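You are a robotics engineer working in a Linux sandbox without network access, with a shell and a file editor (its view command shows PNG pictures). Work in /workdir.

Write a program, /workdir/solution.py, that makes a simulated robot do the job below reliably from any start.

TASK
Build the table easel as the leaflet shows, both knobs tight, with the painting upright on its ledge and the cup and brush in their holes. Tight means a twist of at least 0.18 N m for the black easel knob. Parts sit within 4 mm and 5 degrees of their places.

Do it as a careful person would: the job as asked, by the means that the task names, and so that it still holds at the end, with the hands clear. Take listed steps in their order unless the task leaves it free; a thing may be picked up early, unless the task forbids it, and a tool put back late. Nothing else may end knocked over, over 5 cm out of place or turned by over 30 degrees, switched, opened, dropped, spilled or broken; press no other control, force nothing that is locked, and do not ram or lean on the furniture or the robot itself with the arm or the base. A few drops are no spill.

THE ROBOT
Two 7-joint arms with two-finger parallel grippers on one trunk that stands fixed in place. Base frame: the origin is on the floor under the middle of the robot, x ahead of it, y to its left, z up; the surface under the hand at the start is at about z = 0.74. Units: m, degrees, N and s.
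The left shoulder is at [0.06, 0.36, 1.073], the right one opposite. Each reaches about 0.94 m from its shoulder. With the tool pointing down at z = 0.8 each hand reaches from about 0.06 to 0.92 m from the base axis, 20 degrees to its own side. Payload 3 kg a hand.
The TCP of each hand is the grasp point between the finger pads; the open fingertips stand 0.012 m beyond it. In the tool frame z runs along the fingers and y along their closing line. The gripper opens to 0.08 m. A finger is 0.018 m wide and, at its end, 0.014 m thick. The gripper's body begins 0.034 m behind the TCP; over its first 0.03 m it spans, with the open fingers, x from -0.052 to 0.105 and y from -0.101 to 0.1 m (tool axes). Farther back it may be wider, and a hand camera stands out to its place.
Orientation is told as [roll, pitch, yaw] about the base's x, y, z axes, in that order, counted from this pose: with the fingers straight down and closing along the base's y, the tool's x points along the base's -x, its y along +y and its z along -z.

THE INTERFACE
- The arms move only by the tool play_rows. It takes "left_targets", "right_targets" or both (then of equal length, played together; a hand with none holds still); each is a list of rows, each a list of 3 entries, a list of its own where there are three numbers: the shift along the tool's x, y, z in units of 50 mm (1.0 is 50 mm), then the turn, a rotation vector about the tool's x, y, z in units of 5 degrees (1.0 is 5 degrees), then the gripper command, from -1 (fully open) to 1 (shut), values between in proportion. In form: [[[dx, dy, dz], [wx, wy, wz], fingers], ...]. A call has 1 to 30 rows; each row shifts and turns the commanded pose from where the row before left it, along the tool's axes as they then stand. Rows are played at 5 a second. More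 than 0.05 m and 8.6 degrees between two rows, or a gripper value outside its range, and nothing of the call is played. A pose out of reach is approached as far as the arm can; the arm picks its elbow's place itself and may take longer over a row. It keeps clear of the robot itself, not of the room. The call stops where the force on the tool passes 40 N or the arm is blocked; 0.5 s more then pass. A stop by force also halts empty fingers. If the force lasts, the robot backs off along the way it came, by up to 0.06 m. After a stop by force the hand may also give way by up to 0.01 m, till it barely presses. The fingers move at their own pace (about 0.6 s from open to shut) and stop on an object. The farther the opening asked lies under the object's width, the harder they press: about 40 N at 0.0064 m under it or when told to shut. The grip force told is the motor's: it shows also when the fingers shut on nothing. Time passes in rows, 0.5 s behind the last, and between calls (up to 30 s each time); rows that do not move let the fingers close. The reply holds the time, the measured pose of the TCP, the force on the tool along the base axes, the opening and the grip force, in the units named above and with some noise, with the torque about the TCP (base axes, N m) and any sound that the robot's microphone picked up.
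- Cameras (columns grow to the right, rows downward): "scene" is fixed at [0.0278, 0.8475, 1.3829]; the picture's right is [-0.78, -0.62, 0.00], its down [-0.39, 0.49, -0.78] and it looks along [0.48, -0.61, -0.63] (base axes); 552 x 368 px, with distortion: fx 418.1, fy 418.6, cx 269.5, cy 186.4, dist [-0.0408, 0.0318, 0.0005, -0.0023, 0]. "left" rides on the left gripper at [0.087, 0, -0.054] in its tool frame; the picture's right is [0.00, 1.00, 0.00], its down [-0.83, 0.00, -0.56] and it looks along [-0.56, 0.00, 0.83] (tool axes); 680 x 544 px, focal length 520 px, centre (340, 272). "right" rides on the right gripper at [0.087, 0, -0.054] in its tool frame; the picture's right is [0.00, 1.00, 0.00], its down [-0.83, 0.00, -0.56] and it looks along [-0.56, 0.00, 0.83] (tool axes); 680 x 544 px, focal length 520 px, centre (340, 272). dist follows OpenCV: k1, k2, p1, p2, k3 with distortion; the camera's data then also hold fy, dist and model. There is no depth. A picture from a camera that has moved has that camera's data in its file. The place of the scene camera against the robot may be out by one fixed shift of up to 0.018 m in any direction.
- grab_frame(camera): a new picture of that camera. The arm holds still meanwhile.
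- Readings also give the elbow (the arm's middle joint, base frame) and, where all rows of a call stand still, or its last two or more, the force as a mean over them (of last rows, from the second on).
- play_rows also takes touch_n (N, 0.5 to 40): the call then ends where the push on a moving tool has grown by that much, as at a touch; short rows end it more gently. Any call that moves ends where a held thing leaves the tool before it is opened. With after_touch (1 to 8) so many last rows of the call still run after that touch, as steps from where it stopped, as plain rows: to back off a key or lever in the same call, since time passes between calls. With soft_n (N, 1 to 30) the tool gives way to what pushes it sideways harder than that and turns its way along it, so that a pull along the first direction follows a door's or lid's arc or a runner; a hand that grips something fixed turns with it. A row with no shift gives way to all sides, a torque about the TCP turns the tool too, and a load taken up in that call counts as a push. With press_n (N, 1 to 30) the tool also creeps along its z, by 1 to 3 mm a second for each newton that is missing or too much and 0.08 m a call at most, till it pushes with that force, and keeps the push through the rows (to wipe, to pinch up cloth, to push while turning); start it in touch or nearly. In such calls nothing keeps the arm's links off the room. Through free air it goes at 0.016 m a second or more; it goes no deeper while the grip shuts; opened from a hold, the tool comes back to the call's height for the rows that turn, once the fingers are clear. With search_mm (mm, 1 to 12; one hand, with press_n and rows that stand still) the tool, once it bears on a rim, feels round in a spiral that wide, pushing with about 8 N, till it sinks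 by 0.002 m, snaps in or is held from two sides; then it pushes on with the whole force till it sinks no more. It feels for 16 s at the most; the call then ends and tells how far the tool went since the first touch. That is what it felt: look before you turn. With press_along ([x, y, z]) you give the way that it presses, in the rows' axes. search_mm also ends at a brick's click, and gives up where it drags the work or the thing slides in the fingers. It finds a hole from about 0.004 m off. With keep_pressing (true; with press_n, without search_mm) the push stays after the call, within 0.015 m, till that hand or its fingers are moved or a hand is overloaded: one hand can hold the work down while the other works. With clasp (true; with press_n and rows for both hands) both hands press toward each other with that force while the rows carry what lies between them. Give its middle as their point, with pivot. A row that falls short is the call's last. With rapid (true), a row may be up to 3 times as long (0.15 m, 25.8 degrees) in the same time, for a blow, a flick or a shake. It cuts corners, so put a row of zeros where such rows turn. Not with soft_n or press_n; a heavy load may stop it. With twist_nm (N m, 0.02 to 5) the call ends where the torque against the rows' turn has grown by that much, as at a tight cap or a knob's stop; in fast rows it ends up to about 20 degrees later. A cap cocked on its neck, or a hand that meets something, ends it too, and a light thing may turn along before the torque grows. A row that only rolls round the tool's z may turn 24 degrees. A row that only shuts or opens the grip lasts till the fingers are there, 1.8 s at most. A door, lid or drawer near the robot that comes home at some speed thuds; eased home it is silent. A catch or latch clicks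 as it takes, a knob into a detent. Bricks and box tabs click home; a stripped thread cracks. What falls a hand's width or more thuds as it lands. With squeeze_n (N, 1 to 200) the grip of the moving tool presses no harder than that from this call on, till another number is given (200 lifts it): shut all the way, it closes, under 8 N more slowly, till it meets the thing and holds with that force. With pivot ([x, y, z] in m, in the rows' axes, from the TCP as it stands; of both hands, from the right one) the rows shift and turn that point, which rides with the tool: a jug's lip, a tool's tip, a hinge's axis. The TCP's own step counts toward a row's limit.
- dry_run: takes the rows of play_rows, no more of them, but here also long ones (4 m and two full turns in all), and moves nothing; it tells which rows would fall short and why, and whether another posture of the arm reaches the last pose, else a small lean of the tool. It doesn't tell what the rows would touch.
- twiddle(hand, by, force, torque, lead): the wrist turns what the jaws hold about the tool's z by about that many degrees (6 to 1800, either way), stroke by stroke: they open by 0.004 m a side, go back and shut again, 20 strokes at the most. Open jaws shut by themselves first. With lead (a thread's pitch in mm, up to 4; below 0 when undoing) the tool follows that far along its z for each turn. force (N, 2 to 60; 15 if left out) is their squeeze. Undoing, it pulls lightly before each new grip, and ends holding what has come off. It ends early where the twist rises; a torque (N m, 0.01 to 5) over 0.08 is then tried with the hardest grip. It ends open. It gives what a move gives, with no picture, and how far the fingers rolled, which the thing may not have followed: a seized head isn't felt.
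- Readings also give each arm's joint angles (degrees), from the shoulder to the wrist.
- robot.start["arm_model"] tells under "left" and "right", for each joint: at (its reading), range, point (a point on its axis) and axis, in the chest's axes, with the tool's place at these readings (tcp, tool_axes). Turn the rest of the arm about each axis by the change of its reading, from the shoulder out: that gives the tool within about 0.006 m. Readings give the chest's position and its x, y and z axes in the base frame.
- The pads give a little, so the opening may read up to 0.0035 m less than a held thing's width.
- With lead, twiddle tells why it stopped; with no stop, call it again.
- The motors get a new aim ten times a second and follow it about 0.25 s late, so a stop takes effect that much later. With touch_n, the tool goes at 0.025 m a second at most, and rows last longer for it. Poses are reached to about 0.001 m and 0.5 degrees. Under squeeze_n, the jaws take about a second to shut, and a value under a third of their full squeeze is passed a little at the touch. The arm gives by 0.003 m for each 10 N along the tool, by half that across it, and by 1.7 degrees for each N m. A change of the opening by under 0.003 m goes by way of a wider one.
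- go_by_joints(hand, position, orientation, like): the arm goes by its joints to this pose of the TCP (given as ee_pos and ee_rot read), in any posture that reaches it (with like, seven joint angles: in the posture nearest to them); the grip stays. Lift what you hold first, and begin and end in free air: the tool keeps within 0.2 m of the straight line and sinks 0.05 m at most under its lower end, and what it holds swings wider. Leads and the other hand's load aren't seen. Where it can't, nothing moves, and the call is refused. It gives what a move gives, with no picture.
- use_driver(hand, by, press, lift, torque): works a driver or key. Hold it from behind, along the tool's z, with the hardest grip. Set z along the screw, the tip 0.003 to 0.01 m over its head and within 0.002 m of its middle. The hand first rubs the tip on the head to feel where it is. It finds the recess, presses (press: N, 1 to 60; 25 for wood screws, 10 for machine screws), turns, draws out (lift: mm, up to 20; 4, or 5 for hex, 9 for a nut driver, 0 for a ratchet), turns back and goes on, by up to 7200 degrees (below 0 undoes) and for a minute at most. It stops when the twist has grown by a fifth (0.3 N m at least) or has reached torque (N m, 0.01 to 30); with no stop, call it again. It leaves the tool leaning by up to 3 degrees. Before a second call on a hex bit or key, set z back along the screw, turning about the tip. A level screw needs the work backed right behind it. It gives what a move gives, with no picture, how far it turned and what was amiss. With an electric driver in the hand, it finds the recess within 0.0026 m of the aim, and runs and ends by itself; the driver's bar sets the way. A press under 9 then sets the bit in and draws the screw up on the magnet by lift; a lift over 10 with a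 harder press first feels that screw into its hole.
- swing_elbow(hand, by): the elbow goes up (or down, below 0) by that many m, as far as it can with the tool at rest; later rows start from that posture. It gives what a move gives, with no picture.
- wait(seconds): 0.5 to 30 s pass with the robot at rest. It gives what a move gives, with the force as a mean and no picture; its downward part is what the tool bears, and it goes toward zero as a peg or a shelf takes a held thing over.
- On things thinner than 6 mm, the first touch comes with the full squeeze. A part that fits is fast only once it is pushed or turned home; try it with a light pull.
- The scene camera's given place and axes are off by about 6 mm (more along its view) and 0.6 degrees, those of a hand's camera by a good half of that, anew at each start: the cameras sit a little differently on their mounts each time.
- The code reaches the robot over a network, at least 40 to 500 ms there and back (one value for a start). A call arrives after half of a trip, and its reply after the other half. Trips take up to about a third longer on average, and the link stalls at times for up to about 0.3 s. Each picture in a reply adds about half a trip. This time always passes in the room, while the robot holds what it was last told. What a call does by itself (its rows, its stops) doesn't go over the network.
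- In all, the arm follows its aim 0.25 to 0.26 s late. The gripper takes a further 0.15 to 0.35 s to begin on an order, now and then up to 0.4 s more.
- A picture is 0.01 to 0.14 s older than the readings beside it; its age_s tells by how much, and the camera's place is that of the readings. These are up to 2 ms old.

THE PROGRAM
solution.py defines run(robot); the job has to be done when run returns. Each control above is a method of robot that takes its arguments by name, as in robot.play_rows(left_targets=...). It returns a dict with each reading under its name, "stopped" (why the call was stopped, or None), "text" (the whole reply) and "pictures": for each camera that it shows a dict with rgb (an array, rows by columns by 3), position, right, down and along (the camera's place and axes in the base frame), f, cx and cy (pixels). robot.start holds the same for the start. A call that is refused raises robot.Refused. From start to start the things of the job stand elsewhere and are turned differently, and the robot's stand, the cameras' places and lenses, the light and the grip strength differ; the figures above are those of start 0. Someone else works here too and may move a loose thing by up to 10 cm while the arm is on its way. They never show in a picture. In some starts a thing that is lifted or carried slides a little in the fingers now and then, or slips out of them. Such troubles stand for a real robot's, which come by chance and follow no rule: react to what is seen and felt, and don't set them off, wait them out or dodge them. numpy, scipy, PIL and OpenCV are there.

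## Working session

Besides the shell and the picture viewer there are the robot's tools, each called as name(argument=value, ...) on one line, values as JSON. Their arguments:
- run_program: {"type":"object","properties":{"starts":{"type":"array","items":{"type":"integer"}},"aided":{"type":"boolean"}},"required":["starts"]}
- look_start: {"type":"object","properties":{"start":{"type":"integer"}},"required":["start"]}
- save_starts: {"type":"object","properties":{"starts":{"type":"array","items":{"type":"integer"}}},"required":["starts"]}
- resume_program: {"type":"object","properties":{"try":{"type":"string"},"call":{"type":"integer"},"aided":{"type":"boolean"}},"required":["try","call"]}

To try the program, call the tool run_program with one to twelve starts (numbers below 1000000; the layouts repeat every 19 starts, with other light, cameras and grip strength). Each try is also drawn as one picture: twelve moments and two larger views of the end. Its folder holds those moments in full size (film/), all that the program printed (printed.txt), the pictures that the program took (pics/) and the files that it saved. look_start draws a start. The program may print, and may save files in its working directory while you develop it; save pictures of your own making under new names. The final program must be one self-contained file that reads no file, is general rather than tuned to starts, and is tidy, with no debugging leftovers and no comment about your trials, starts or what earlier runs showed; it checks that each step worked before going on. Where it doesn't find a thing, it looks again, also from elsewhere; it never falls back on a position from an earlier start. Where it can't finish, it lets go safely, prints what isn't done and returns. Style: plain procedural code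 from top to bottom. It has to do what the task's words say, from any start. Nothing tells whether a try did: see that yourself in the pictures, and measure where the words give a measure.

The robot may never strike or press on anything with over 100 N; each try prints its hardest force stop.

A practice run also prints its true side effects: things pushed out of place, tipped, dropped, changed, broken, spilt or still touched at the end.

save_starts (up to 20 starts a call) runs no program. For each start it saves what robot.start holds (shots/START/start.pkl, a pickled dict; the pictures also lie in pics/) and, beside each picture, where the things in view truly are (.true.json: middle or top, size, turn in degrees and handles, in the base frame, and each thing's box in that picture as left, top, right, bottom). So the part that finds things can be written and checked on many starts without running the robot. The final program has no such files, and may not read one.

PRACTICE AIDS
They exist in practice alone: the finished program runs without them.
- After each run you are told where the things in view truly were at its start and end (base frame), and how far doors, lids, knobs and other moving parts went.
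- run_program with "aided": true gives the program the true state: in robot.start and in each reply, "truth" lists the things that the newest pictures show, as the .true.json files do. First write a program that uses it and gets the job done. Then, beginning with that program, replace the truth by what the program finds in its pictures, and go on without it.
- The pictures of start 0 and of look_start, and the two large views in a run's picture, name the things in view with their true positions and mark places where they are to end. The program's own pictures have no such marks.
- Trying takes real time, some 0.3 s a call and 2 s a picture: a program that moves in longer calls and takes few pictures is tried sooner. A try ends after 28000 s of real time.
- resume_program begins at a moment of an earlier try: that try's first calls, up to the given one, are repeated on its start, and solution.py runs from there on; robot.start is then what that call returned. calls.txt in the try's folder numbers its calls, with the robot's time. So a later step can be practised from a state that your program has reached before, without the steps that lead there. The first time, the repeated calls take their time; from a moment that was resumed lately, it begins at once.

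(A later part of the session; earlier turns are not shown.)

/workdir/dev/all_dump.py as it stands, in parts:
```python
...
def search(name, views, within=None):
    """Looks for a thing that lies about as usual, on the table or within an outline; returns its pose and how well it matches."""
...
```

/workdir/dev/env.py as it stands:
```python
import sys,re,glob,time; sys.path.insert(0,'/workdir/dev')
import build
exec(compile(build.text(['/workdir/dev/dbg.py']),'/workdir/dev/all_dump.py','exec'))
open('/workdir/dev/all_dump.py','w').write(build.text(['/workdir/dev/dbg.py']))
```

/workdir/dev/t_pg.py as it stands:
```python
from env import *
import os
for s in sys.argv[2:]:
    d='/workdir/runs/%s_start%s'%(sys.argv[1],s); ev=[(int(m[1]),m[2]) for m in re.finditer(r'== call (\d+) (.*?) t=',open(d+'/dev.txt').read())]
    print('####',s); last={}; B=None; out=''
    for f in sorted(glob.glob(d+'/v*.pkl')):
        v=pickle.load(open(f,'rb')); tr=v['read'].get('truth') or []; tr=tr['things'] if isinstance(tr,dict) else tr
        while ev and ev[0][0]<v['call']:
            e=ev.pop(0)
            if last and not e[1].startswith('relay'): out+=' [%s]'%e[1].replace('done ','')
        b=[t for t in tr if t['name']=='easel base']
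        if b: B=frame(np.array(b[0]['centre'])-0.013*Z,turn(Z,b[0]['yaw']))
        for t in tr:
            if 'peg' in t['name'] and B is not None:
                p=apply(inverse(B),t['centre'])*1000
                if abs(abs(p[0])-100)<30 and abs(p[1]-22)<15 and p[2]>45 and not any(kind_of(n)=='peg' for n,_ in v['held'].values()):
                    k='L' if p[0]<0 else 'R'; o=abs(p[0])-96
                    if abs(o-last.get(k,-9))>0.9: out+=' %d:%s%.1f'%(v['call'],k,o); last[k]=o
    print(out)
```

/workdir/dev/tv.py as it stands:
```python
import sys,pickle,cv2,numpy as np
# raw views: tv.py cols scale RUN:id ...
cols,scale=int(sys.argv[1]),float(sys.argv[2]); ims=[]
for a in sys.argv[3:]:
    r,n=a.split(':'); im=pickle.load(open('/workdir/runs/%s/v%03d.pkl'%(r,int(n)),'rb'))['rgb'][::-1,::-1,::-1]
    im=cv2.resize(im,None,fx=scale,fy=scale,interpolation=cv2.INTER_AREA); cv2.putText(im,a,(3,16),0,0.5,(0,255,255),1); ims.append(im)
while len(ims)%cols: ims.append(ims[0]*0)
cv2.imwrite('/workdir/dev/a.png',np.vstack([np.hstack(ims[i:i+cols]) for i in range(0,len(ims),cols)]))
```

```bash
cd /workdir && sed -n 1660,1676p runs/053_start66/log.txt | cut -c1-900; ls runs/053_start66 | grep -v -E "^(c[0-9]+|v[0-9]+)\.pkl"; grep -E "stroke" runs/053_start{93,103,95,62}/dev.txt | cut -c1-30,90-200 | awk '{print $1,$NF}' | tr '\n' ' '
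```

```text
    left [585.6 240.7 971.9] [0.3, -0.2, 75.6] F[-0.2, 0.0, -0.6] T[-0.01, 0.01, -0.01] w35.8 g0 q[11.0, 5.8, 1.9, 126.9, -0.5, 47.7, 88.8]
1006 play_rows {'left_targets': 13} -> None
    left [587.  241.  971.3] [-0.2, 0.0, 165.7] F[0.2, -0.7, -0.2] T[-0.01, -0.04, 0.01] w27.5 g11 q[-2.5, 6.1, 15.4, 126.9, -2.5, 47.2, -179.8]
1007 play_rows {'left_targets': 7} -> None
    left [587.5 241.3 973.1] [0.0, 0.3, -58.7] F[0.5, -0.3, -0.6] T[0.0, 0.04, 0.01] w35.6 g0 q[4.4, 6.0, 8.4, 126.6, -1.4, 47.7, -45.0]
1008 twiddle {'hand': 'left', 'by': 1800, 'lead': 1.2, 'torque': 0.35, 'force': 40} -> the twist at the wrist rose to the torque asked for
    left [586.8 240.3 972.8] [-0.2, -0.2, -57.1] F[0.6, 0.4, -1.1] T[0.02, 0.01, 0.0] w41.3 g0 q[4.3, 5.8, 8.5, 126.9, -0.8, 47.4, -43.9]
1009 twiddle {'hand': 'left', 'by': 1800, 'lead': 1.2, 'torque': 0.35, 'force': 40} -> the twist at the wrist rose to the torque asked for
    left [587.4 239.9 972.4] [-0.3, -0.2, -56.3] F[-1.0, -0.9, 0.5] T[-0.03, -0.01, -0.02] w41.0 g0 q[4.3, 6.0, 8.5, 126.7, -0.7, 47.5, -43.0]
1010 twiddle {'hand': 'left', 'by': 1800, 'lead': 1.2, 'torque': 0.35, 'force': 40} -> the twist at the wrist rose to the torque asked for
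    left [587.3 239.4 972.3] [-0.4, -0.4, -57.6] F[0.6, 0.2, -0.1] T[0.01, -0.01, 0.02] w41.0 g0 q[4.2, 6.0, 8.6, 126.7, -0.5, 47.4, -44.4]
1011 twiddle {'hand': 'left', 'by': 1800, 'lead': 1.2, 'torque': 0.35, 'force': 40} -> the twist at the wrist rose to the torque asked for
    left [586.9 238.7 972.3] [-0.3, -0.5, -58.3] F[0.3, -0.6, 0.6] T[-0.02, -0.01, -0.01] w41.0 g0 q[4.2, 5.9, 8.7, 126.9, -0.4, 47.2, -45.2]
1012 twiddle {'hand': 'left', 'by': 1800, 'lead': 1.2, 'torque': 0.35, 'force': 40} -> the twist at the wrist rose to the torque asked for
    left [586.5 239.5 972.3] [-0.3, -0.7, -59.7] F[-0.2, -0.4, 0.8] T[-0.02, 0.02, 0.01] w41.4 g0 q[4.1, 5.8, 8.8, 127.1, -0.2, 47.0, -46.7]
1013 twiddle {'hand': 'left', 'by': 1800, 'lead': 1.2, 'torque': 0.35, 'force': 40} -> the twist at the wrist rose to the torque asked for
    left [586.7 239.4 972.2] [-0.3, -0.6, -59.4] F[1.1, 0.3, 0.2] T[-0.01, -0.02, -0.02] w41.4 g0 q[4.1, 5.8, 8.8, 127.0, -0.3, 47.0, -46.5]
calls.txt
dev.txt
f020.jpg
f020.pkl
f021.jpg
f021.pkl
f023.jpg
f023.pkl
f024.jpg
f024.pkl
f025.jpg
f025.pkl
f026.jpg
f026.pkl
f027.jpg
f027.pkl
f030.jpg
f030.pkl
f031.jpg
f031.pkl
f032.jpg
f032.pkl
f033.jpg
f033.pkl
f035.jpg
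f035.pkl
f036.jpg
f036.pkl
f039.jpg
f039.pkl
f040.jpg
f040.pkl
f041.jpg
f041.pkl
f042.jpg
f042.pkl
f043.jpg
f043.pkl
f044.jpg
f044.pkl
f045.jpg
f045.pkl
f047.jpg
f047.pkl
f048.jpg
f048.pkl
f051.jpg
f051.pkl
f052.jpg
f052.pkl
f053.jpg
f053.pkl
f054.jpg
f054.pkl
f055.jpg
f055.pkl
f056.jpg
f056.pkl
f057.jpg
f057.pkl
f059.jpg
f059.pkl
f060.jpg
f060.pkl
f063.jpg
f063.pkl
f064.jpg
f064.pkl
f065.jpg
f065.pkl
f066.jpg
f066.pkl
f067.jpg
f067.pkl
f068.jpg
f068.pkl
f069.jpg
f069.pkl
f070.jpg
f070.pkl
f073.jpg
f073.pkl
f074.jpg
f074.pkl
f075.jpg
f075.pkl
f076.jpg
f076.pkl
f077.jpg
f077.pkl
f078.jpg
f078.pkl
f079.jpg
f079.pkl
f080.jpg
f080.pkl
f082.jpg
f082.pkl
f083.jpg
f083.pkl
f086.jpg
f086.pkl
f087.jpg
f087.pkl
f088.jpg
f088.pkl
f089.jpg
f089.pkl
f090.jpg
f090.pkl
f091.jpg
f091.pkl
f092.jpg
f092.pkl
f093.jpg
f093.pkl
f096.jpg
f096.pkl
f097.jpg
f097.pkl
f098.jpg
f098.pkl
f099.jpg
f099.pkl
f100.jpg
f100.pkl
f101.jpg
f101.pkl
f102.jpg
f102.pkl
f103.jpg
f103.pkl
f105.jpg
f105.pkl
f106.jpg
f106.pkl
f107.jpg
f107.pkl
f108.jpg
f108.pkl
f109.jpg
f109.pkl
f110.jpg
f110.pkl
f111.jpg
f111.pkl
f114.jpg
f114.pkl
f115.jpg
f115.pkl
f116.jpg
f116.pkl
f117.jpg
f117.pkl
f118.jpg
f118.pkl
f119.jpg
f119.pkl
f120.jpg
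f120.pkl
f121.jpg
f121.pkl
f123.jpg
f123.pkl
f124.jpg
f124.pkl
f127.jpg
f127.pkl
f128.jpg
f128.pkl
f129.jpg
f129.pkl
f130.jpg
f130.pkl
f131.jpg
f131.pkl
f132.jpg
f132.pkl
f133.jpg
f133.pkl
f134.jpg
f134.pkl
f136.jpg
f136.pkl
f137.jpg
f137.pkl
f140.jpg
f140.pkl
f141.jpg
f141.pkl
f142.jpg
f142.pkl
f143.jpg
f143.pkl
f144.jpg
f144.pkl
f145.jpg
f145.pkl
f146.jpg
f146.pkl
f147.jpg
f147.pkl
f150.jpg
f150.pkl
f151.jpg
f151.pkl
f152.jpg
f152.pkl
f153.jpg
f153.pkl
f154.jpg
f154.pkl
f155.jpg
f155.pkl
f156.jpg
f156.pkl
f159.jpg
f159.pkl
f160.jpg
f160.pkl
f161.jpg
f161.pkl
f162.jpg
f162.pkl
f166.jpg
f166.pkl
f167.jpg
f167.pkl
f171.jpg
f171.pkl
f172.jpg
f172.pkl
f176.jpg
f176.pkl
f177.jpg
f177.pkl
f178.jpg
f178.pkl
f179.jpg
f179.pkl
f180.jpg
f180.pkl
f181.jpg
f181.pkl
f182.jpg
f182.pkl
f183.jpg
f183.pkl
f184.jpg
f184.pkl
f185.jpg
f185.pkl
f186.jpg
f186.pkl
f187.jpg
f187.pkl
f188.jpg
f188.pkl
f189.jpg
f189.pkl
f190.jpg
f190.pkl
f191.jpg
f191.pkl
f192.jpg
f192.pkl
f193.jpg
f193.pkl
f194.jpg
f194.pkl
f195.jpg
f195.pkl
f199.jpg
f199.pkl
f200.jpg
f200.pkl
f201.jpg
f201.pkl
f202.jpg
f202.pkl
f203.jpg
f203.pkl
f207.jpg
f207.pkl
f208.jpg
f208.pkl
f209.jpg
f209.pkl
f210.jpg
f210.pkl
f211.jpg
f211.pkl
f215.jpg
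f215.pkl
f216.jpg
f216.pkl
film
film.png
log.txt
pics
printed.txt
solution.py
survey.txt
texts.txt
runs/053_start93/dev.txt: w27.2 runs/053_start93/dev.txt: w26.4 runs/053_start93/dev.txt: w27.5 runs/053_start93/dev.txt: w26.3 runs/053_start93/dev.txt: w27.4 runs/053_start93/dev.txt: w26.4 runs/053_start93/dev.txt: w27.7 runs/053_start93/dev.txt: w27.7 runs/053_start93/dev.txt: w26.5 runs/053_start93/dev.txt: w27.7 runs/053_start93/dev.txt: w26.5 runs/053_start93/dev.txt: w27.6 runs/053_start93/dev.txt: w26.5 runs/053_start93/dev.txt: w27.6 runs/053_start103/dev.txt: w27.2 runs/053_start103/dev.txt: w26.9 runs/053_start103/dev.txt: w27.9 runs/053_start103/dev.txt: w26.4 runs/053_start103/dev.txt: w27.9 runs/053_start103/dev.txt: w26.3 runs/053_start103/dev.txt: w27.5 runs/053_start103/dev.txt: w26.4 runs/053_start103/dev.txt: w27.9 runs/053_start103/dev.txt: w26.6 runs/053_start103/dev.txt: w27.7 runs/053_start103/dev.txt: w26.7 runs/053_start103/dev.txt: w27.8 runs/053_start103/dev.txt: w26.4 runs/053_start95/dev.txt: w27.3 runs/053_start95/dev.txt: w27.7 runs/053_start95/dev.txt: w27.0 runs/053_start95/dev.txt: w27.4 runs/053_start95/dev.txt: w26.7 runs/053_start95/dev.txt: w27.6 runs/053_start95/dev.txt: w26.6 runs/053_start95/dev.txt: w26.7 runs/053_start95/dev.txt: w27.1 runs/053_start95/dev.txt: w27.7 runs/053_start95/dev.txt: w26.6 runs/053_start95/dev.txt: w27.4 runs/053_start95/dev.txt: w26.8 runs/053_start95/dev.txt: w27.6 runs/053_start62/dev.txt: w27.5 runs/053_start62/dev.txt: w26.8 runs/053_start62/dev.txt: w27.6 runs/053_start62/dev.txt: w26.7 runs/053_start62/dev.txt: w27.5 runs/053_start62/dev.txt: w26.6 runs/053_start62/dev.txt: w27.6 runs/053_start62/dev.txt: w27.7 runs/053_start62/dev.txt: w26.2 runs/053_start62/dev.txt: w27.5 runs/053_start62/dev.txt: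 w26.6 runs/053_start62/dev.txt: w27.7 runs/053_start62/dev.txt: w26.7 runs/053_start62/dev.txt: w27.5 
```

```bash
cd /workdir && ls dev; cat dev/build.py; cat dev/x_q.py; sed -n 1,120p dev/debug.py 2>/dev/null
```

```text
__pycache__
a.png
all_dump.py
b.png
brief.sh
build.py
c.png
cal0.pkl
d.png
dbg.py
dims.py
e1.py
e2.py
e3.py
e4.py
e5.py
ed.py
env.py
ev.py
found0.pkl
found1.pkl
found10.pkl
found11.pkl
found12.pkl
found13.pkl
found14.pkl
found15.pkl
found16.pkl
found17.pkl
found18.pkl
found2.pkl
found3.pkl
found4.pkl
found5.pkl
found6.pkl
found7.pkl
found8.pkl
found9.pkl
kn.py
l0.png
l1.png
l2.png
lay.py
lib0.py
m0.png
m12.png
m18.png
m6.png
mont.py
o1.txt
o2.txt
r.sh
show.sh
t_a.py
t_arm.py
t_bias.py
t_cal.py
t_cal2.py
t_col.py
t_d2.py
t_d3.py
t_depth.py
t_dim.py
t_elb.py
t_elb2.py
t_err.py
t_f2.py
t_fall.py
t_find.py
t_held.py
t_hist.py
t_home.py
t_ik.py
t_k.py
t_l.py
t_la.py
t_lay.py
t_lev.py
t_map.py
t_ml.py
t_p2.py
t_par.py
t_peg.py
t_pg.py
t_plan.py
t_pp.py
t_q.py
t_r29.py
t_s.py
t_slip.py
t_sv.py
t_tr.py
t_v.py
t_w.py
t_w2.py
t_way.py
t_x.py
t_z2.py
tab.py
tile.py
tj.py
truth.txt
tv.py
tz.py
x_a.py
x_b.py
x_k.py
x_q.py
x_r.py
x_res.py
x_s.py
x_survey.py
x_t.py
x_u.py
x_v.py
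import sys,glob,re
def text(extra=None,final=False):
    s=''.join(open(f).read() for f in sorted(glob.glob('/workdir/src/*.py')))
    if final: s=''.join(l for l in s.splitlines(True) if '#DBG' not in l).replace('  #FINAL','')
    else: s=re.sub(r'while (.*):  #FINAL','while False:',s)
    if extra: s+='\n\n'+''.join(open(e).read()+'\n' for e in extra)
    return s
if __name__=='__main__':
    a=sys.argv[1:]
    if a==['final']: open('/workdir/solution.py','w').write(text(final=True))
    else: open('/workdir/solution.py','w').write(text(['/workdir/dev/dbg.py']+a))
quiet()
```

```bash
cd /workdir && grep -n -i -A3 "twiddle\|rolled" runs/053_start66/texts.txt | head -30 | cut -c1-700; cat dev/dbg.py | head -130; sed -n 1005,1014p runs/053_start66/calls.txt
```

```text
14354:fingers rolled: 216.0
14355-strokes: 4
14356-stopped: the twist at the wrist rose to the torque asked for
14357-## 1009
--
14379:fingers rolled: 50.0
14380-strokes: 2
14381-stopped: the twist at the wrist rose to the torque asked for
14382-## 1010
--
14404:fingers rolled: 50.0
14405-strokes: 2
14406-stopped: the twist at the wrist rose to the torque asked for
14407-## 1011
--
14429:fingers rolled: 50.0
14430-strokes: 2
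14431-stopped: the twist at the wrist rose to the torque asked for
14432-## 1012
--
14454:fingers rolled: 61.0
14455-strokes: 2
14456-stopped: the twist at the wrist rose to the torque asked for
14457-## 1013
--
14479:fingers rolled: 45.0
14480-strokes: 2
14481-stopped: the twist at the wrist rose to the torque asked for
14482-## 1014
--
import pickle
import warnings; warnings.simplefilter("ignore")
np.set_printoptions(precision=2,suppress=True,linewidth=200)
def load(f):
    r=pickle.load(open(f,'rb')); h=[k for k in r['pictures'] if k!='scene'][0]
    return view_from(r['pictures'][h],h,r.get('opening',0.08))
def use_start(i):
    import types
    d=pickle.load(open('/workdir/shots/%d/start.pkl'%(i%19),'rb'))
    start_up(types.SimpleNamespace(start=d,Refused=RuntimeError))
    return d
def draw(view,parts,others=(),z=2,crop=False,pad=25,size=None,fingers=False):
    im=view['rgb'][...,::-1].astype(np.uint8)
    px=project(view,visible_edges(view,parts,others)[0])[0] if parts else np.zeros((0,2))
    x0=y0=0
    if crop and len(px):
        c=(px.min(0)+px.max(0))/2; s=int((px.max(0)-px.min(0)).max()+2*pad); s=min(s,680)
        x0,y0=int(c[0]-s/2),int(c[1]-s/2)
        im=cv2.warpAffine(im,np.float32([[1,0,-x0],[0,1,-y0]]),(s,s)); z=(size or 480)/s
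    im=cv2.resize(im,None,fx=z,fy=z,interpolation=cv2.INTER_CUBIC)
    for p in px: cv2.circle(im,tuple(int(round(v*16)) for v in ((p-(x0,y0)+0.5)*z-0.5)),14,(255,255,0),-1,cv2.LINE_AA,4)
    if fingers:
        for pose,pieces,g in view['screens'][:2]+view['screens'][4:]:
            for pc in pieces:
                for a,b in pc['edges']:
                    q=(project(view,apply(pose,[a,b]))[0]-(x0,y0)+0.5)*z
                    cv2.line(im,tuple(q[0].astype(int).tolist()),tuple(q[1].astype(int).tolist()),(255,0,255),1)
    if crop: im=cv2.resize(im,(size or 480,size or 480))
    return np.ascontiguousarray(im[::-1,::-1])
def sheet(ims,cols,out):
    ims=list(ims)
    while len(ims)%cols: ims.append(ims[0]*0)
    cv2.imwrite(out,np.vstack([np.hstack(ims[i:i+cols]) for i in range(0,len(ims),cols)]))
def p6(T):
    return np.r_[T[:3,3]*1000,Rotation.from_matrix(T[:3,:3]).as_euler('xyz',degrees=True)]
import ctypes,builtins
THREADS=[cv2.getNumThreads()]; cv2.setNumThreads(1)
    for _f in ('scipy_openblas_set_num_threads64_','scipy_openblas_set_num_threads','openblas_set_num_threads'):
        try: THREADS.append(getattr(ctypes.CDLL(_l),_f.replace('set','get'))()); getattr(ctypes.CDLL(_l),_f)(1)
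        except Exception: pass
def quiet():
    def pr(*a,**k):
        if 'file' in k: return builtins.print(*a,**k)
        with open('dev.txt','a') as f: builtins.print(*a,**k,file=f)
        if a and str(a[0]).startswith(('Not done','The easel','Stopped','GAVE')): builtins.print(*a,**k)
    globals()['print']=pr
import time; DBG={'n':0,'v':0,'t0':time.time()}
def note_call(name,arguments,reply):
    DBG['n']+=1
    r=state['read']
    with open('log.txt','a') as f:
        a={k:(len(v) if k.endswith('targets') else v) for k,v in arguments.items()}
        f.write('%d %s %s -> %s\n'%(DBG['n'],name,a,reply.get('stopped')))
        for h in HANDS:
            if h+'_targets' in arguments or arguments.get('hand')==h:
                f.write('    %s %s F%s T%s w%.1f g%.0f q%s\n'%(h,np.array(r[h+'_ee_pos'])*1000,r[h+'_ee_rot'],r[h+'_wrist_force'],r[h+'_wrist_torque'],r[h+'_grip_width']*1000,r[h+'_gripper_force'],r[h+'_joint angles']) if 0 else '    %s %s %s F%s T%s w%.1f g%.0f q%s\n'%(h,np.array(r[h+'_ee_pos'])*1000,r[h+'_ee_rot'],r[h+'_wrist_force'],r[h+'_wrist_torque'],r[h+'_grip_width']*1000,r[h+'_gripper_force'],r[h+'_joint angles']))
    with open('texts.txt','a') as f: f.write('## %d\n%s\n'%(DBG['n'],reply.get('text')))
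def keep_view(view):
    DBG['v']+=1; view['id']=DBG['v']
    d={k:v for k,v in view.items() if k not in('rgb','light')}; d['rgb']=view['rgb'].astype(np.uint8); d['bracket']=state['bracket']; d['mount']=dict(state['mount']); d['call']=DBG['n']
    d['poses']=dict(state['poses']); d['held']=dict(state['held']); d['read']={k:v for k,v in state['read'].items() if k not in ('pictures','text','arm_model')}
    pickle.dump(d,open('v%03d.pkl'%DBG['v'],'wb'))
def loadv(f,mount=False):
    d=pickle.load(open(f,'rb')); d['light']=light_of(d['rgb']); state['bracket']=d['bracket']
    if mount: state['mount']=dict(d['mount'])
    d.setdefault('size',(680,544)); d.setdefault('screens',[(d['tool']@p,FINGER,1.5*MM) for p in finger_poses(d['opening'])])
    return d
def truth_of(i):
    import json
    th={}
    for c in ['scene','left','right']:
        for t in json.load(open(f'/workdir/shots/{i%19}/pics/000_{c}.true.json'))['things']: th[(t['name'],tuple(t['centre']))]=t
    names={'easel base':'base','easel upright':'upright','easel brace':'brace','red ledge peg':'peg','easel ledge':'ledge','easel slat':'slat','easel top rail':'rail','flower painting':'painting','teal dipper':'cup','purple brush':'brush','black easel knob':'knob'}
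    return [(names[t['name']],np.array(t['centre']),t['yaw'],t['tilt']) for t in th.values()]
def note_fit(views):
    for v in views:
        im=draw(v,parts_now(),z=1.5); cv2.imwrite('f%03d.jpg'%v['id'],im)
        pickle.dump({'given':v['given'],'poses':dict(state['poses']),'held':dict(state['held']),'parts':parts_now()},open('f%03d.pkl'%v['id'],'wb'))
def checkpoint(label,**extra):
    d={k:v for k,v in state.items() if k not in('robot','mishaps')}; d['read']={k:v for k,v in d['read'].items() if k!='pictures'}
    pickle.dump((d,DBG['n'],DBG['v'],extra),open('c%04d.pkl'%DBG['n'],'wb')); import time
    print('== call %d %s t=%.0f cpu=%.0f real=%.0f rss=%d'%(DBG['n'],label,state['read']['clock'],time.process_time(),time.time()-DBG['t0'],__import__('resource').getrusage(0).ru_maxrss//1000))
def restore(robot,f):
    d,DBG['n'],DBG['v'],extra=pickle.load(open(f,'rb')); state.update(bite={h:d['read'][h+'_grip_width'] for h in HANDS},missing=set(),margin=4*MM,tried={},tight=set(),placing=None); state.update(d); state['robot']=robot; state['placing']=None; state.setdefault('attempt',0); state['mishaps']=(RuntimeError, ValueError, LookupError)+((robot.Refused,) if robot else ()); state['home']={hand: postures(hand, parked(hand)[None])[0][0] for hand in HANDS}
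    return extra
def status(tag,hand):
    r=state['read']; rel=inverse(state['poses']['base'])
    print('   ',tag,p6(rel@tool(hand)@state['held'][hand][1]) if hand in state['held'] else '','F',rel[:3,:3]@r[hand+'_wrist_force'],'T',rel[:3,:3]@r[hand+'_wrist_torque'],'w%.1f'%(opening(hand)/MM),'STOP' if r.get('stopped') else '',*[l for l in r['text'].split('\n') if 'sound' in l or 'hear' in l or 'search' in l])
TN={'easel base':'base','easel upright':'upright','easel brace':'brace','red ledge peg':'peg','easel ledge':'ledge','easel slat':'slat','easel top rail':'rail','flower painting':'painting','teal dipper':'cup','purple brush':'brush','black easel knob':'knob'}
def true_state(goal):
    tr=state['read'].get('truth')
    if not tr: return
    tr=tr['things'] if isinstance(tr,dict) else tr
    b=[t for t in tr if t['name']=='easel base']
    B=frame(np.array(b[0]['centre'])-0.013*Z,turn(Z,b[0]['yaw'])) if b else state['poses']['base']
    want=apply(PLACES[goal]['pose'],SHAPES[kind_of(goal)]['middle'])
    c=[(np.linalg.norm(apply(inverse(B),t['centre'])-want),k) for k,t in enumerate(tr) if TN.get(t['name'])==kind_of(goal)]
    if c: t=tr[min(c)[1]]; print('    TRUE',goal,(apply(inverse(B),t['centre'])-want)*1000,'yaw',wrap(t['yaw']-yaw_of(B[:3,0])),'tilt',t['tilt'],'base err',p6(inverse(B)@state['poses']['base'])[[0,1,5]])
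def note_dry(hand,reply):
    DBG['n']+=1
    with open('log.txt','a') as f: f.write('%d dry %s %s\n'%(DBG['n'],hand,reply['text']))
    if 'short' in reply['text']: print('    DRY',DBG['n'],reply['text'][:170])
def tz(kind):
    tr=state['read'].get('truth') or []; tr=tr['things'] if isinstance(tr,dict) else tr
    return [(t['centre'],t['yaw'],t['tilt']) for t in tr if TN.get(t['name'])==kind]
def dev_skip(goal,skipped):
    print('GAVE UP',goal); skipped.append(goal); DBG['troubles']=[]
    stand_clear()
def load_error(hand,goal,tr):
    B=state['poses']['base']; out=[]
    for kind,p in [(kind_of(goal),load_pose(hand))]+[(kind_of(g),state['poses'][g]) for g in PLACES[goal]['on'] or ['base']]:
        m=apply(p,SHAPES[kind]['middle']); c=[(m-t['centre'])@B[:3,:3]*1000 for t in tr if TN.get(t['name'])==kind]
        e=min(c,key=np.linalg.norm) if c else np.full(3,np.nan); out.append(e if np.linalg.norm(e)<40 else np.full(3,np.nan))
    return out
def true_load(hand,goal):
    tr=state['read'].get('truth') or []; tr=tr['things'] if isinstance(tr,dict) else tr
    if tr: print('    ERR',goal,*[e.round(1) for e in load_error(hand,goal,tr)])
1005 1897.0 s play_rows
1006 1900.8 s play_rows
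1007 1903.4 s play_rows
1008 1931.5 s twiddle
1009 1947.6 s twiddle
1010 1964.4 s twiddle
1011 1981.1 s twiddle
1012 1997.2 s twiddle
1013 2012.7 s twiddle
1014 2028.5 s twiddle
```

```bash
cd /workdir && export OMP_NUM_THREADS=1 OPENBLAS_NUM_THREADS=1 && cd dev && python3 tv.py 3 0.7 053_start66:161 053_start66:162 053_start66:166 053_start66:171 053_start66:176 053_start66:177
```

```text
(no output)
```

View /workdir/dev/a.png

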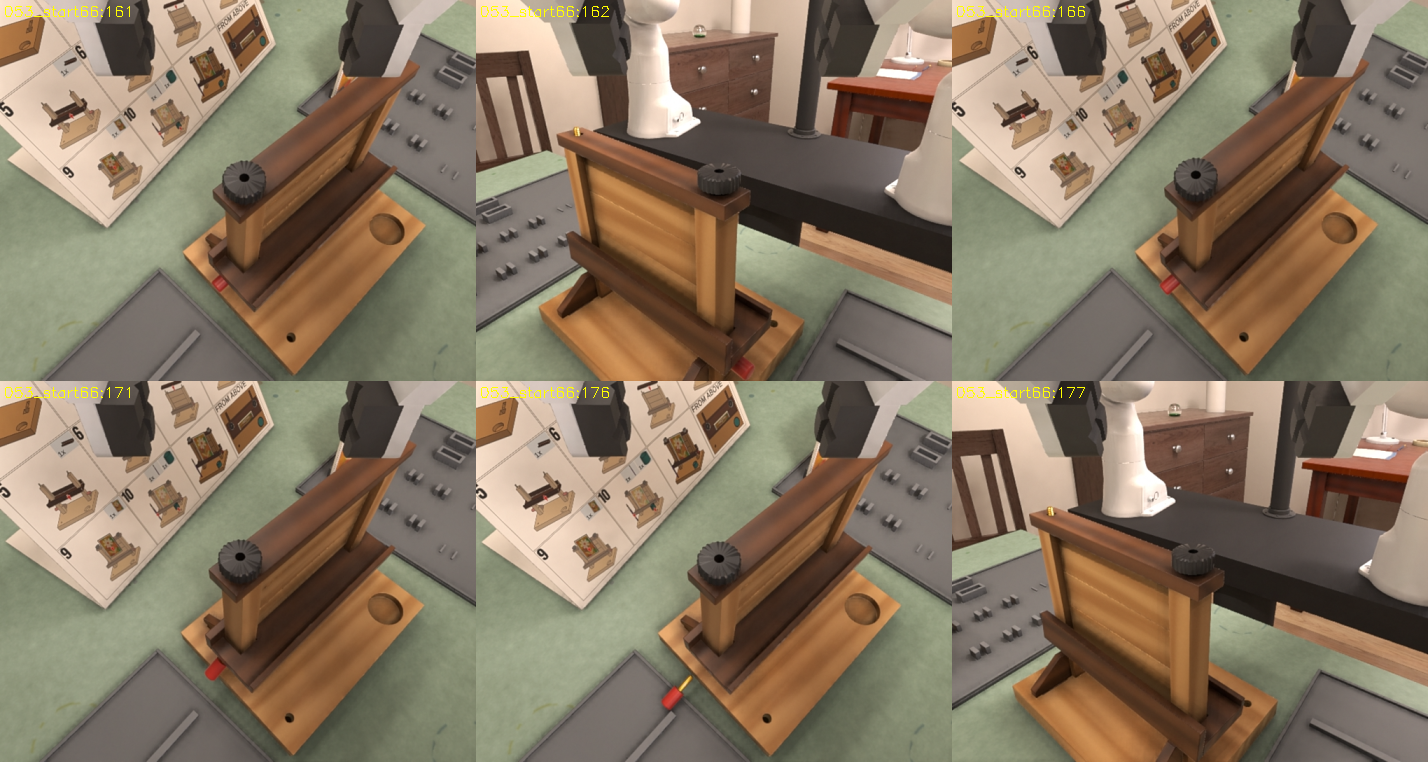

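```bash
cd /workdir && export OMP_NUM_THREADS=1 OPENBLAS_NUM_THREADS=1; grep -h -E "press_peg|peg left -?[0-9]|TRUE peg|^peg" runs/053_start96/dev.txt | cut -c1-170 | head -40; echo; grep -h "pushed  " runs/05[0-3]_start*/dev.txt | cut -c1-100 | head -20; cd dev; python3 t_pg.py 053 93 96 103 95 98 64 67 70 72 62 73 | cut -c1-900
```

```text
    TRUE peg left [0.4  1.67 0.  ] yaw 91.0 tilt 93 base err [ 1.26 -0.63 -0.4 ]
    TRUE peg right [ 0.39 -0.68  0.  ] yaw 98.0 tilt 93 base err [ 0.27 -0.43 -0.8 ]
    press_peg peg left right 0.5
    peg left 5.0  F [-0.7  -0.49  0.2 ] T [0.02 0.01 0.02] w0.2 STOP
    peg left 3.2  F [ 0.2 -0.   0. ] T [0.01 0.01 0.  ] w0.2 STOP
    TRUE peg left [-3.6   1.74 -1.  ] yaw 91.0 tilt 93 base err [ 0.38 -1.43 -0.5 ]
    TRUE peg left [-3.6   1.74 -1.  ] yaw 91.0 tilt 93 base err [ 1.12 -1.62 -0.84]
    press_peg peg right left 0.6
    peg left 13.6  F [2.1  0.19 0.2 ] T [-0.02 -0.02 -0.02] w0.0 STOP
    peg left 12.3  F [ 3.5   0.09 -0.4 ] T [ 0.01 -0.03  0.  ] w0.0 STOP
    TRUE peg right [14.42  1.08 -6.  ] yaw 142.0 tilt 110 base err [ 1.12 -1.62 -0.84]
    TRUE peg right [14.42  1.08 -9.  ] yaw 150.0 tilt 120 base err [ 2.63 -2.85 -0.82]
    press_peg peg left right 0.5
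    peg left 7.6  F [-1.  -0.3  1.1] T [ 0.02 -0.02 -0.04] w0.2 STOP
    peg left 7.1  F [-1.3  0.4 -0. ] T [-0.02  0.01 -0.03] w0.2 STOP
    TRUE peg left [-5.6   1.78 -1.  ] yaw 89.0 tilt 94 base err [ 1.45  0.07 -0.79]
    TRUE peg left [-5.6   1.78 -1.  ] yaw 89.0 tilt 94 base err [ 1.8   0.2  -0.59]
    TRUE peg left [-5.6   1.78 -1.  ] yaw 89.0 tilt 94 base err [ 1.58 -0.97 -0.87]
    press_peg peg left right 0.5
    peg left 7.0  F [-1.3  0.3  0.5] T [-0.02  0.   -0.02] w0.2 STOP
    peg left 6.6  F [-0.2  0.4  0.2] T [ 0.01 -0.   -0.01] w0.2 STOP
    TRUE peg left [-5.6   1.78 -1.  ] yaw 89.0 tilt 94 base err [ 1.58 -0.97 -0.87]
peg left: the peg does not sit in its place
peg left: no grip suits the peg
peg left: no grip suits the peg
peg left: no grip suits the peg
peg left: no grip suits the peg
peg left: no grip suits the peg

    pushed  F [-8.54 -1.14  4.5 ] T [0.06 0.03 0.05] w80.0 
    pushed  F [0.34 7.7  2.9 ] T [ 0.04  0.06 -0.07] w80.0 
    pushed  F [0.89 8.49 1.8 ] T [-0.02  0.03 -0.16] w79.8 
    pushed  F [-7.63  1.38  2.9 ] T [-0.16  0.06 -0.28] w79.9 
    pushed  F [-1.91  9.21  2.6 ] T [ 0.2  -0.02 -0.02] w80.3 
    pushed  F [8.52 1.26 0.5 ] T [-0.07 -0.03  0.15] w79.9 
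    pushed  F [0.84 8.46 0.8 ] T [ 0.01  0.11 -0.03] w80.1 
#### 93
 468:L-0.4 [peg left] 532:R0.9 [peg right] [ledge placed] [slat low] 761:L0.9 [slat middle] 854:L-0.0 854:R1.9 [slat high] 924:L0.9 [rail placed] [caught] 994:L-0.0 994:R4.1 [knob left] [peg left] [peg right] 1020:R-0.0 [caught] 1107:R2.2 [knob right] [peg left] [peg right] 1136:R-0.0 1182:R0.9 [painting placed] [trouble] [brush placed] [cup placed] [peg left] [peg right] 1399:R-0.0
#### 96
 467:L-0.4 [peg left] 545:R0.4 [peg right] 621:R1.4 [ledge placed] [slat low] [slat middle] 858:R2.4 [slat high] 885:L2.6 1056:L3.6 1056:R8.4 [trouble] 1114:L4.6 [rail placed] [caught] 1178:L6.6 1178:R14.4 [knob left] 1187:L3.6 1187:R15.4 [peg left] 1206:R14.4 [peg right] [caught] 1282:L6.6 [knob right] 1306:L5.6 [trouble] [trouble] [trouble] [trouble] [trouble]
#### 103
 481:L0.4 [peg left] 540:R0.3 [peg right] [ledge placed] [slat low] [slat middle] 872:R1.3 [slat high] 947:L1.4 [rail placed] [caught] 1017:L0.4 1017:R3.4 [knob left] [peg left] [peg right] 1046:R-0.7 [caught] 1110:R2.3 [knob right] [peg left] [peg right] 1136:R0.3 [painting placed] [brush placed] [cup placed] [peg left] [peg right]
#### 95
 395:L0.7 [peg left] 499:R-0.6 [peg right] [ledge placed] 651:R0.4 651:L1.6 [slat low] [trouble] [slat middle] 840:L2.6 [slat high] 910:R1.4 910:L1.7 [rail placed] [caught] 974:R3.4 974:L2.6 [knob left] [peg left] [peg right] 995:R0.4 995:L0.6 [caught] 1060:R2.4 1060:L1.7 [knob right] [peg left] [peg right] 1083:R-0.6 1083:L0.7 1129:R0.4 [painting placed] [brush placed] [cup placed] [peg left] [peg right] 1271:R-0.6
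#### 98
 571:L0.5 [peg left] 681:R-0.7 [peg right] 776:L1.5 [ledge placed] [slat low] [slat middle] 1010:R0.3 [slat high] 1074:R1.3 [rail placed] [caught] 1168:R3.3 1168:L3.6 [knob left] [peg left] [peg right] 1191:R1.3 1191:L0.5 [caught] 1251:R3.3 1251:L1.6 [knob right] [peg left] [peg right] 1279:R0.3 1279:L0.6 [painting placed] [trouble] 1456:L1.6 [trouble] [brush placed] [cup placed] [peg left] [peg right] 1617:R-0.7 1617:L0.6
#### 64
 467:L0.5 [peg left] 560:R0.3 [peg right] [trouble] 704:L1.4 [ledge placed] [slat low] [slat middle] 926:R1.4 926:L0.4 973:R0.4 973:L2.5 [slat high] 1158:R3.4 1158:L3.5 1164:L4.5 1165:L3.5 [trouble] 1177:L4.5 1200:R4.4 [trouble] [trouble] 1419:R7.5 1419:L11.5 1422:L12.5 [trouble] 1436:L13.5 1607:R15.5 1607:L15.6 [trouble] 1635:R16.5 [trouble] [trouble]
#### 67
 533:L0.5 [peg left] 617:R0.3 [peg right] [ledge placed] [slat low] 853:R1.3 [slat middle] [slat high] 980:R0.3 980:L1.5 [rail placed] [caught] 1038:R1.3 1038:L2.5 [knob left] [peg left] [peg right] 1065:R-0.7 1065:L0.4 [caught] 1163:R0.3 [knob right] [peg left] [peg right] [painting placed] [brush placed] [cup placed] [peg left] [peg right] 1370:R-0.7
#### 70
 409:L-0.0 [peg left] 470:R-0.2 [peg right] 599:R0.8 [ledge placed] 658:L1.0 [slat low] [slat middle] [slat high] 901:L2.1 [rail placed] [caught] 961:R2.8 961:L3.1 [knob left] [peg left] [peg right] 984:R-0.2 984:L1.1 [caught] 1045:R1.8 [knob right] [peg left] [peg right] 1072:R-0.2 1072:L-0.0 [painting placed] 1171:L1.0 [brush placed] [cup placed] [peg left] [peg right] 1254:L-0.0
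#### 72
 397:L0.3 [peg left] 491:R0.5 [peg right] 590:R-0.4 590:L1.2 [ledge placed] 647:R0.5 [slat low] [slat middle] [slat high] 893:R1.5 [rail placed] [trouble] [caught] 1029:R3.7 1029:L2.2 [knob left] [peg left] [peg right] 1050:R-0.4 1050:L0.0 [caught] 1109:R1.5 1109:L1.2 [knob right] [peg left] [peg right] 1136:R0.5 [painting placed] [brush placed] [cup placed] [peg left] [peg right]
#### 62
 477:L0.4 [peg left] 562:R1.0 [peg right] [ledge placed] [slat low] 768:L1.3 [slat middle] [slat high] 946:R2.3 [rail placed] [trouble] [caught] 1037:R5.0 1037:L3.5 [knob left] [peg left] [peg right] 1058:R-0.4 1058:L0.4 [caught] 1151:R1.0 1151:L1.3 [knob right] [peg left] [peg right] 1177:R-0.4 [painting placed] [brush placed] [cup placed] [peg left] [peg right] 1357:L0.4
#### 73
 410:L-0.7 [peg left] 495:R0.8 [peg right] 561:R1.8 [ledge placed] [slat low] [slat middle] [slat high] 866:L0.2 866:R2.8 [rail placed] [caught] 946:L-0.8 946:R3.8 [knob left] [peg left] [peg right] 971:L0.2 971:R2.8 [caught] 1033:L-0.8 1033:R4.8 [knob right] [peg left] [peg right] 1062:R0.8 [painting placed] [brush placed] [cup placed] [peg left] [peg right]
```

```bash
cd /workdir && awk '/done slat high/{f=1} f' runs/053_start64/dev.txt | grep -v -E "view|anchor|swing" | cut -c1-170 | head -75
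```

```text
== call 976 done slat high t=1622 cpu=294 real=1915 rss=247
    RESYNC left 0.005545290952010253 0.2939519348028563
    look_at rail 0.92 [-1.17  0.07  0.3   1.13 -0.9  -0.01]
  plan 1.2 rail right [ 62.    0.   15.5 180.   15.    0. ]  drop 0
    last look 0.93 [ 0.62 -0.35  0.4 ]
    pick rail width 27.3 [-0.09  0.15 -0.08 -0.22  0.41  0.03] dz 0.4 3.0 0.0
    ERR rail placed [ 1.1 -0.6  0.6] [ 0.1  0.6 -0.5] [-0.   1.   0.5]
    RESYNC left 0.005690154000704814 0.3858238976971109
    refit upright left 0.89 [-0.35  0.27  0.01  0.31 -1.34 -0.81]
    refit upright right 0.92 [ 0.31  0.32 -0.   -0.11  0.01  0.06]
    load rail 0.93 [-1.42 -0.39  0.42 -0.44  1.02  0.01] 260 241 261 82
    ERR rail placed [-0.1 -0.4  0.5] [-0.1  0.2 -0.5] [-0.3  1.2  0.5]
    hop [0. 0.] [ -5.91  21.3  220.22  -0.04  -2.44   0.08] F [-0.04 -0.4  -0.8 ] T [-0.01 -0.02  0.02] w27.2 
    drawn [  5.57  20.56 220.23  -0.04  -2.44   0.08] F [-1.06  0.41  0.2 ] T [ 0.02 -0.04  0.03] w27.2 STOP
    hop [0. 0.] [  3.34  21.08 219.62  -0.04  -2.54   0.08] F [-0.17  0.32  0.6 ] T [-0.02 -0.07 -0.04] w27.2 STOP
    hop [0.  1.2] [  3.98  22.43 219.32  -0.04  -2.54   0.08] F [-0.17 -0.69 -0.4 ] T [-0.01 -0.01  0.06] w27.2 STOP
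    hop [ 0.  -1.2] [  2.88  19.82 219.52  -0.04  -2.44   0.08] F [-0.7   0.07  0.5 ] T [ 0.   -0.07 -0.01] w27.2 STOP
    hop [1.04 0.6 ] [  4.08  22.42 219.42  -0.04  -2.54   0.08] F [-0.81 -0.02 -1.4 ] T [-0.04 -0.04  0.01] w27.2 STOP
    hop [-1.04 -0.6 ] [  3.43  20.27 219.62  -0.04  -2.44   0.08] F [-0.54 -0.35  0.4 ] T [-0.01 -0.04  0.02] w27.2 STOP
    hop [ 1.04 -0.6 ] [  3.87  21.33 219.72  -0.04  -2.54   0.08] F [-0.23 -0.28 -0.7 ] T [-0.02 -0.03 -0.01] w27.2 STOP
    hop [-1.04  0.6 ] [  1.49  22.68 219.51  -0.04  -2.54   0.08] F [-0.13  0.72  0.4 ] T [-0.01 -0.05  0.03] w27.2 STOP
    hop [2.2 0. ] [  5.02  22.12 219.73  -0.04  -2.44   0.08] F [-1.46  0.45  0.6 ] T [-0.   -0.01 -0.  ] w27.2 STOP
    hop [-2.2  0. ] [  0.71  21.24 219.42  -0.04  -2.44   0.08] F [ 0.45 -0.55  0.8 ] T [-0.02 -0.04  0.02] w27.2 STOP
    hop [1.1  1.91] [  3.83  23.95 219.42  -0.04  -2.54   0.08] F [ 0.38 -0.24  1.7 ] T [-0.03 -0.06  0.03] w27.2 STOP
    hop [-1.1  -1.91] [  1.89  17.61 219.41  -0.04  -2.54   0.08] F [-0.68 -0.74  0.8 ] T [ 0.   -0.05  0.  ] w27.2 STOP
    hop [-1.1   1.91] [  2.09  22.91 219.42  -0.04  -2.44   0.08] F [-0.16  0.42  0.9 ] T [-0.04 -0.07  0.04] w27.2 STOP
    hop [ 1.1  -1.91] [  4.3   19.88 219.53  -0.04  -2.44   0.08] F [-0.95  0.6   0.3 ] T [ 0.01 -0.02 -0.01] w27.2 STOP
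    hop [4.2 0. ] [  7.56  21.3  220.16   0.05  -2.14   0.15] F [-3.65  0.67  1.3 ] T [ 0.02 -0.04  0.  ] w27.2 STOP
    hop [-4.2  0. ] [  0.05  21.09 219.31  -0.04  -2.54   0.28] F [0.21 0.08 0.6 ] T [-0.   -0.04 -0.  ] w27.2 STOP
    hop [0.  3.3] [  3.7   25.37 219.93  -0.04  -2.34  -0.02] F [-1.   0.1  0.1] T [-0.01 -0.06  0.02] w27.2 STOP
    hop [ 0.  -3.3] [  4.78  18.4  219.54   0.06  -2.34  -0.25] F [-0.6   0.06  0.5 ] T [ 0.02 -0.02 -0.03] w27.2 STOP
    hop [2.86 1.65] [  5.53  22.69 219.84  -0.04  -2.34  -0.12] F [-1.36  0.44  0.1 ] T [0.03 0.03 0.04] w27.2 STOP
    hop [-2.86 -1.65] [  0.15  20.06 219.84  -0.24  -2.24   0.23] F [ 0.6  -0.06 -0.6 ] T [ 0.04 -0.01  0.02] w27.2 STOP
    hop [ 2.86 -1.65] [  5.23  20.88 219.21   0.06  -2.64  -0.25] F [-0.88  0.29 -0.5 ] T [0.01 0.03 0.02] w27.2 STOP
    hop [-2.86  1.65] [  0.45  22.49 219.51  -0.24  -2.54  -0.17] F [-0.51 -0.05  0.2 ] T [-0.02 -0.05 -0.01] w27.2 STOP
    ERR rail placed [ 0.1 -0.2  0.6] [-3.1  0.5 -0.5] [-4.3  1.6 -0.5]
    RESYNC left 0.00519659640840919 0.4938618289899592
    refit upright left 0.89 [-0.56  0.07  0.    0.26 -1.07 -0.41]
    refit upright right 0.94 [ 0.57  0.28 -0.   -0.2  -0.44  0.05]
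    load rail 0.85 [-1.65  0.59  0.59  0.42  1.13 -0.21] 261 244 261 83
    ERR rail placed [-2.2 -0.4 -0.6] [-0.3 -0.1 -0.5] [-1.2  0.3 -0.5]
    levelled [ -1.76  20.27 226.73   0.04  -0.28   0.09] F [-0.72 -0.13  0.1 ] T [-0.01 -0.03  0.01] w27.2 
rail placed: the rail does not go in
== call 1174 trouble t=1847 cpu=306 real=2206 rss=247
    ERR rail placed [-2.2 -0.3 -0.8] [-0.3  0.9  0.5] [-1.1  1.3 -0.5]
    refit upright left 0.90 [-0.55  0.11  0.    0.18 -0.95 -0.43]
    refit upright right 0.91 [ 0.49  0.21 -0.   -0.2  -0.74 -1.07]
    load rail 0.89 [-2.01 -0.5  -0.22  0.19 -0.21  0.12] 263 249 244 88
    ERR rail placed [-3.3  0.2  0. ] [-0.2  0.8  0.5] [-0.7  1.1 -0.6]
    hop [0. 0.] [ -4.4   22.32 220.37  -0.1   -2.48  -0.01] F [-0.29  0.13 -0.4 ] T [-0.   -0.01 -0.01] w27.2 STOP
    ERR rail placed [-3.9  0.7 -0.6] [-0.2  0.8  0.5] [-0.7  1.1 -0.6]
    refit upright left 0.87 [-0.69  0.1   0.    0.19 -0.69 -0.14]
    refit upright right 0.90 [ 0.72  0.2  -0.   -0.22 -1.13 -0.36]
    load rail 0.93 [ 1.3   0.09 -0.31 -0.32 -0.04 -0.02] 263 247 265 82
    ERR rail placed [-2.4 -0.5 -0.5] [-0.4  0.8  0.5] [ 0.2  0.2 -0.6]
    levelled [  0.03  21.24 224.51  -0.2   -0.14  -0.2 ] F [-0.74 -0.43 -0.7 ] T [ 0.02 -0.01  0.01] w27.2 
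rail placed: the rail does not go in
== call 1211 trouble t=1890 cpu=315 real=2267 rss=247
rail placed: the rail slipped out of the fingers
== call 1213 trouble t=1895 cpu=317 real=2274 rss=247
    find rail 1.50 [ 488.16 -172.2   745.79    3.46    0.16  114.8 ] [([0.489, -0.172, 0.752], 115.0, 0)] [165, 166, 167]
    look_at rail 0.97 [-0.39 -0.63 -0.52 -3.94  0.36  0.1 ]
  plan 0.5 rail left [-20.   0.  15. 180.   0. 180.]  drop 0
    last look 0.99 [-0.57 -0.74  0.47]
    pick rail width 27.2 [ 0.17 -0.03  0.4  -0.02  0.02 -0.31] dz 0.6 2.0 0.0
    ERR rail placed [ 0.1 -0.1 -0.5] [-0.4  0.8  0.5] [ 0.2  0.2 -0.6]
    RESYNC right 0.00538951527163869 0.24893579530920798
    refit upright left 0.96 [-0.68  0.08  0.    0.2  -0.92 -0.24]
    refit upright right 0.96 [ 0.75  0.46 -0.   -0.07 -1.17 -0.24]
    load rail 0.92 [ 1.57 -0.69 -0.4  -0.16  0.46  0.39] 215 218 166 68
    ERR rail placed [-1.7 -1.   0.4] [-2.2 -0.4  0.5] [-1.1 -0.9 -0.6]
    hop [0. 0.] [ -4.29  21.39 221.69  -0.22  -2.48   0.12] F [ 0.23  0.28 -0.1 ] T [-0.01 -0.01  0.01] w27.2 
    drawn [  4.48  21.94 220.96  -0.22  -2.38   0.12] F [-2.51  0.04 -0.4 ] T [-0.02  0.08 -0.  ] w27.2 STOP
    hop [0. 0.] [  1.62  21.22 219.19  -0.22  -2.48   0.12] F [-0.07  0.31 -0.9 ] T [ 0.01 -0.01  0.02] w27.2 STOP
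    hop [0.  1.2] [  2.28  22.56 218.82  -0.22  -2.58   0.12] F [-1.56  0.45 -0.1 ] T [-0.01 -0.07 -0.  ] w27.2 STOP
```

```bash
cd /workdir && cat > dev/t_rl.py <<'E'
import sys,re,glob
for f in sorted(sum([glob.glob('/workdir/runs/%s_start*/dev.txt'%b) for b in sys.argv[1:]],[])):
    t=open(f).read()
    m=re.search(r'done slat high.*?\n(.*?)(done rail placed|\Z)',t,re.S)
    if not m: continue
    out=''; hops=[]
    def nums(l): return [float(x) for x in re.findall(r'-?\d+\.?\d*',l)]
    def flush():
        global out,hops
        if hops: out+=' h%d(%.1f,%.1f)'%(len(hops),*hops[-1][2:4])
        hops=[]
    ref={}
    for l in m[1].split('\n'):
        s=l.strip()
        if s.startswith('hop'): hops.append(nums(s))
        elif s.startswith('refit upright'): n=nums(s); ref[s.split()[2]]=n
        elif s.startswith('load rail') and len(ref)==2:
            flush(); L,R=ref['left'],ref['right']; out+=' [L%.1f,%.1f R%.1f,%.1f]'%(L[1]+L[5]*3.79,L[2]-L[4]*3.79,-(R[1]+R[5]*3.79),-(R[2]-R[4]*3.79)); ref={}
        elif s.startswith('drawn'): flush(); n=nums(s); out+=' drawn %.1f F%.1f'%(n[0],n[6])
        elif s.startswith('rail placed:'): flush(); out+=' <%s>'%s[13:]
    flush()
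    print(f.split('/')[3],out[:420])
E
python3 dev/t_rl.py 050 051 052 053 048 049
```

```text
053_start103  [L-1.5,2.7 R0.7,1.4] h1(-1.8,23.6) drawn 10.5 F-0.8 h1(8.7,22.8)
053_start62  [L-0.5,1.4 R0.8,2.6] h1(-0.5,23.8) drawn 11.3 F-1.4 h3(8.5,22.8)
053_start64  [L-5.4,-0.9 R-0.3,-0.7] h1(-5.9,21.3) drawn 5.6 F-1.1 h21(0.5,22.5) [L-4.6,-0.9 R1.1,-1.0] <the rail does not go in> [L-4.2,-0.6 R2.3,-1.0] h1(-4.4,22.3) [L-3.3,-0.6 R3.6,-1.0] <the rail does not go in> <the rail slipped out of the fingers> [L-4.2,-0.7 R3.7,-0.7] h1(-4.3,21.4) drawn 4.5 F-2.5 h21(-0.4,22.1) [L-5.3,-0.7 R3.5,-0.6] <the rail does not go in> [L-5.4,-0.6 R3.6,-0.6] h1(-5.2,22.1) drawn 2.8 F-3.1 h21(-2.8
053_start66  [L0.1,0.5 R0.9,0.5] h1(-0.2,22.9) drawn 12.0 F-0.7 h1(10.5,22.2)
053_start67  [L-2.8,-2.0 R2.3,-2.3] h1(-2.2,19.9) drawn 10.4 F-0.5 h1(9.0,20.3)
053_start70  [L-0.8,-1.3 R2.1,-0.4] h1(-0.8,20.9) drawn 12.3 F-1.2 h1(10.4,21.1)
053_start72  [L-4.2,-1.4 R-1.1,-1.3] h1(-4.5,20.5) drawn 9.2 F-1.1 h1(7.2,20.8)
053_start73  [L-1.1,2.2 R-0.1,2.8] h1(-0.5,24.5) drawn 9.6 F-0.2 h1(7.0,24.1)
053_start93  [L0.5,-0.8 R1.9,-0.4] h1(1.3,22.0) drawn 12.2 F-1.3 h1(10.3,21.6)
053_start95  [L-4.2,-0.1 R-1.2,0.6] h1(-4.6,22.1) drawn 11.8 F-0.6 h1(8.8,22.4)
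053_start96  [L-3.6,2.8 R0.9,2.8] h3(-3.6,23.5) drawn 6.5 F-1.3 h21(2.0,26.4) [L-4.8,3.7 R1.3,3.6] <the rail does not go in> [L-3.6,2.1 R1.5,4.1] h1(-3.0,25.1) drawn 7.3 F-0.9 h1(4.8,25.2)
053_start98  [L-4.5,0.9 R-1.1,-0.2] h1(-4.0,22.7) drawn 10.8 F-0.3 h1(7.9,21.8)
```

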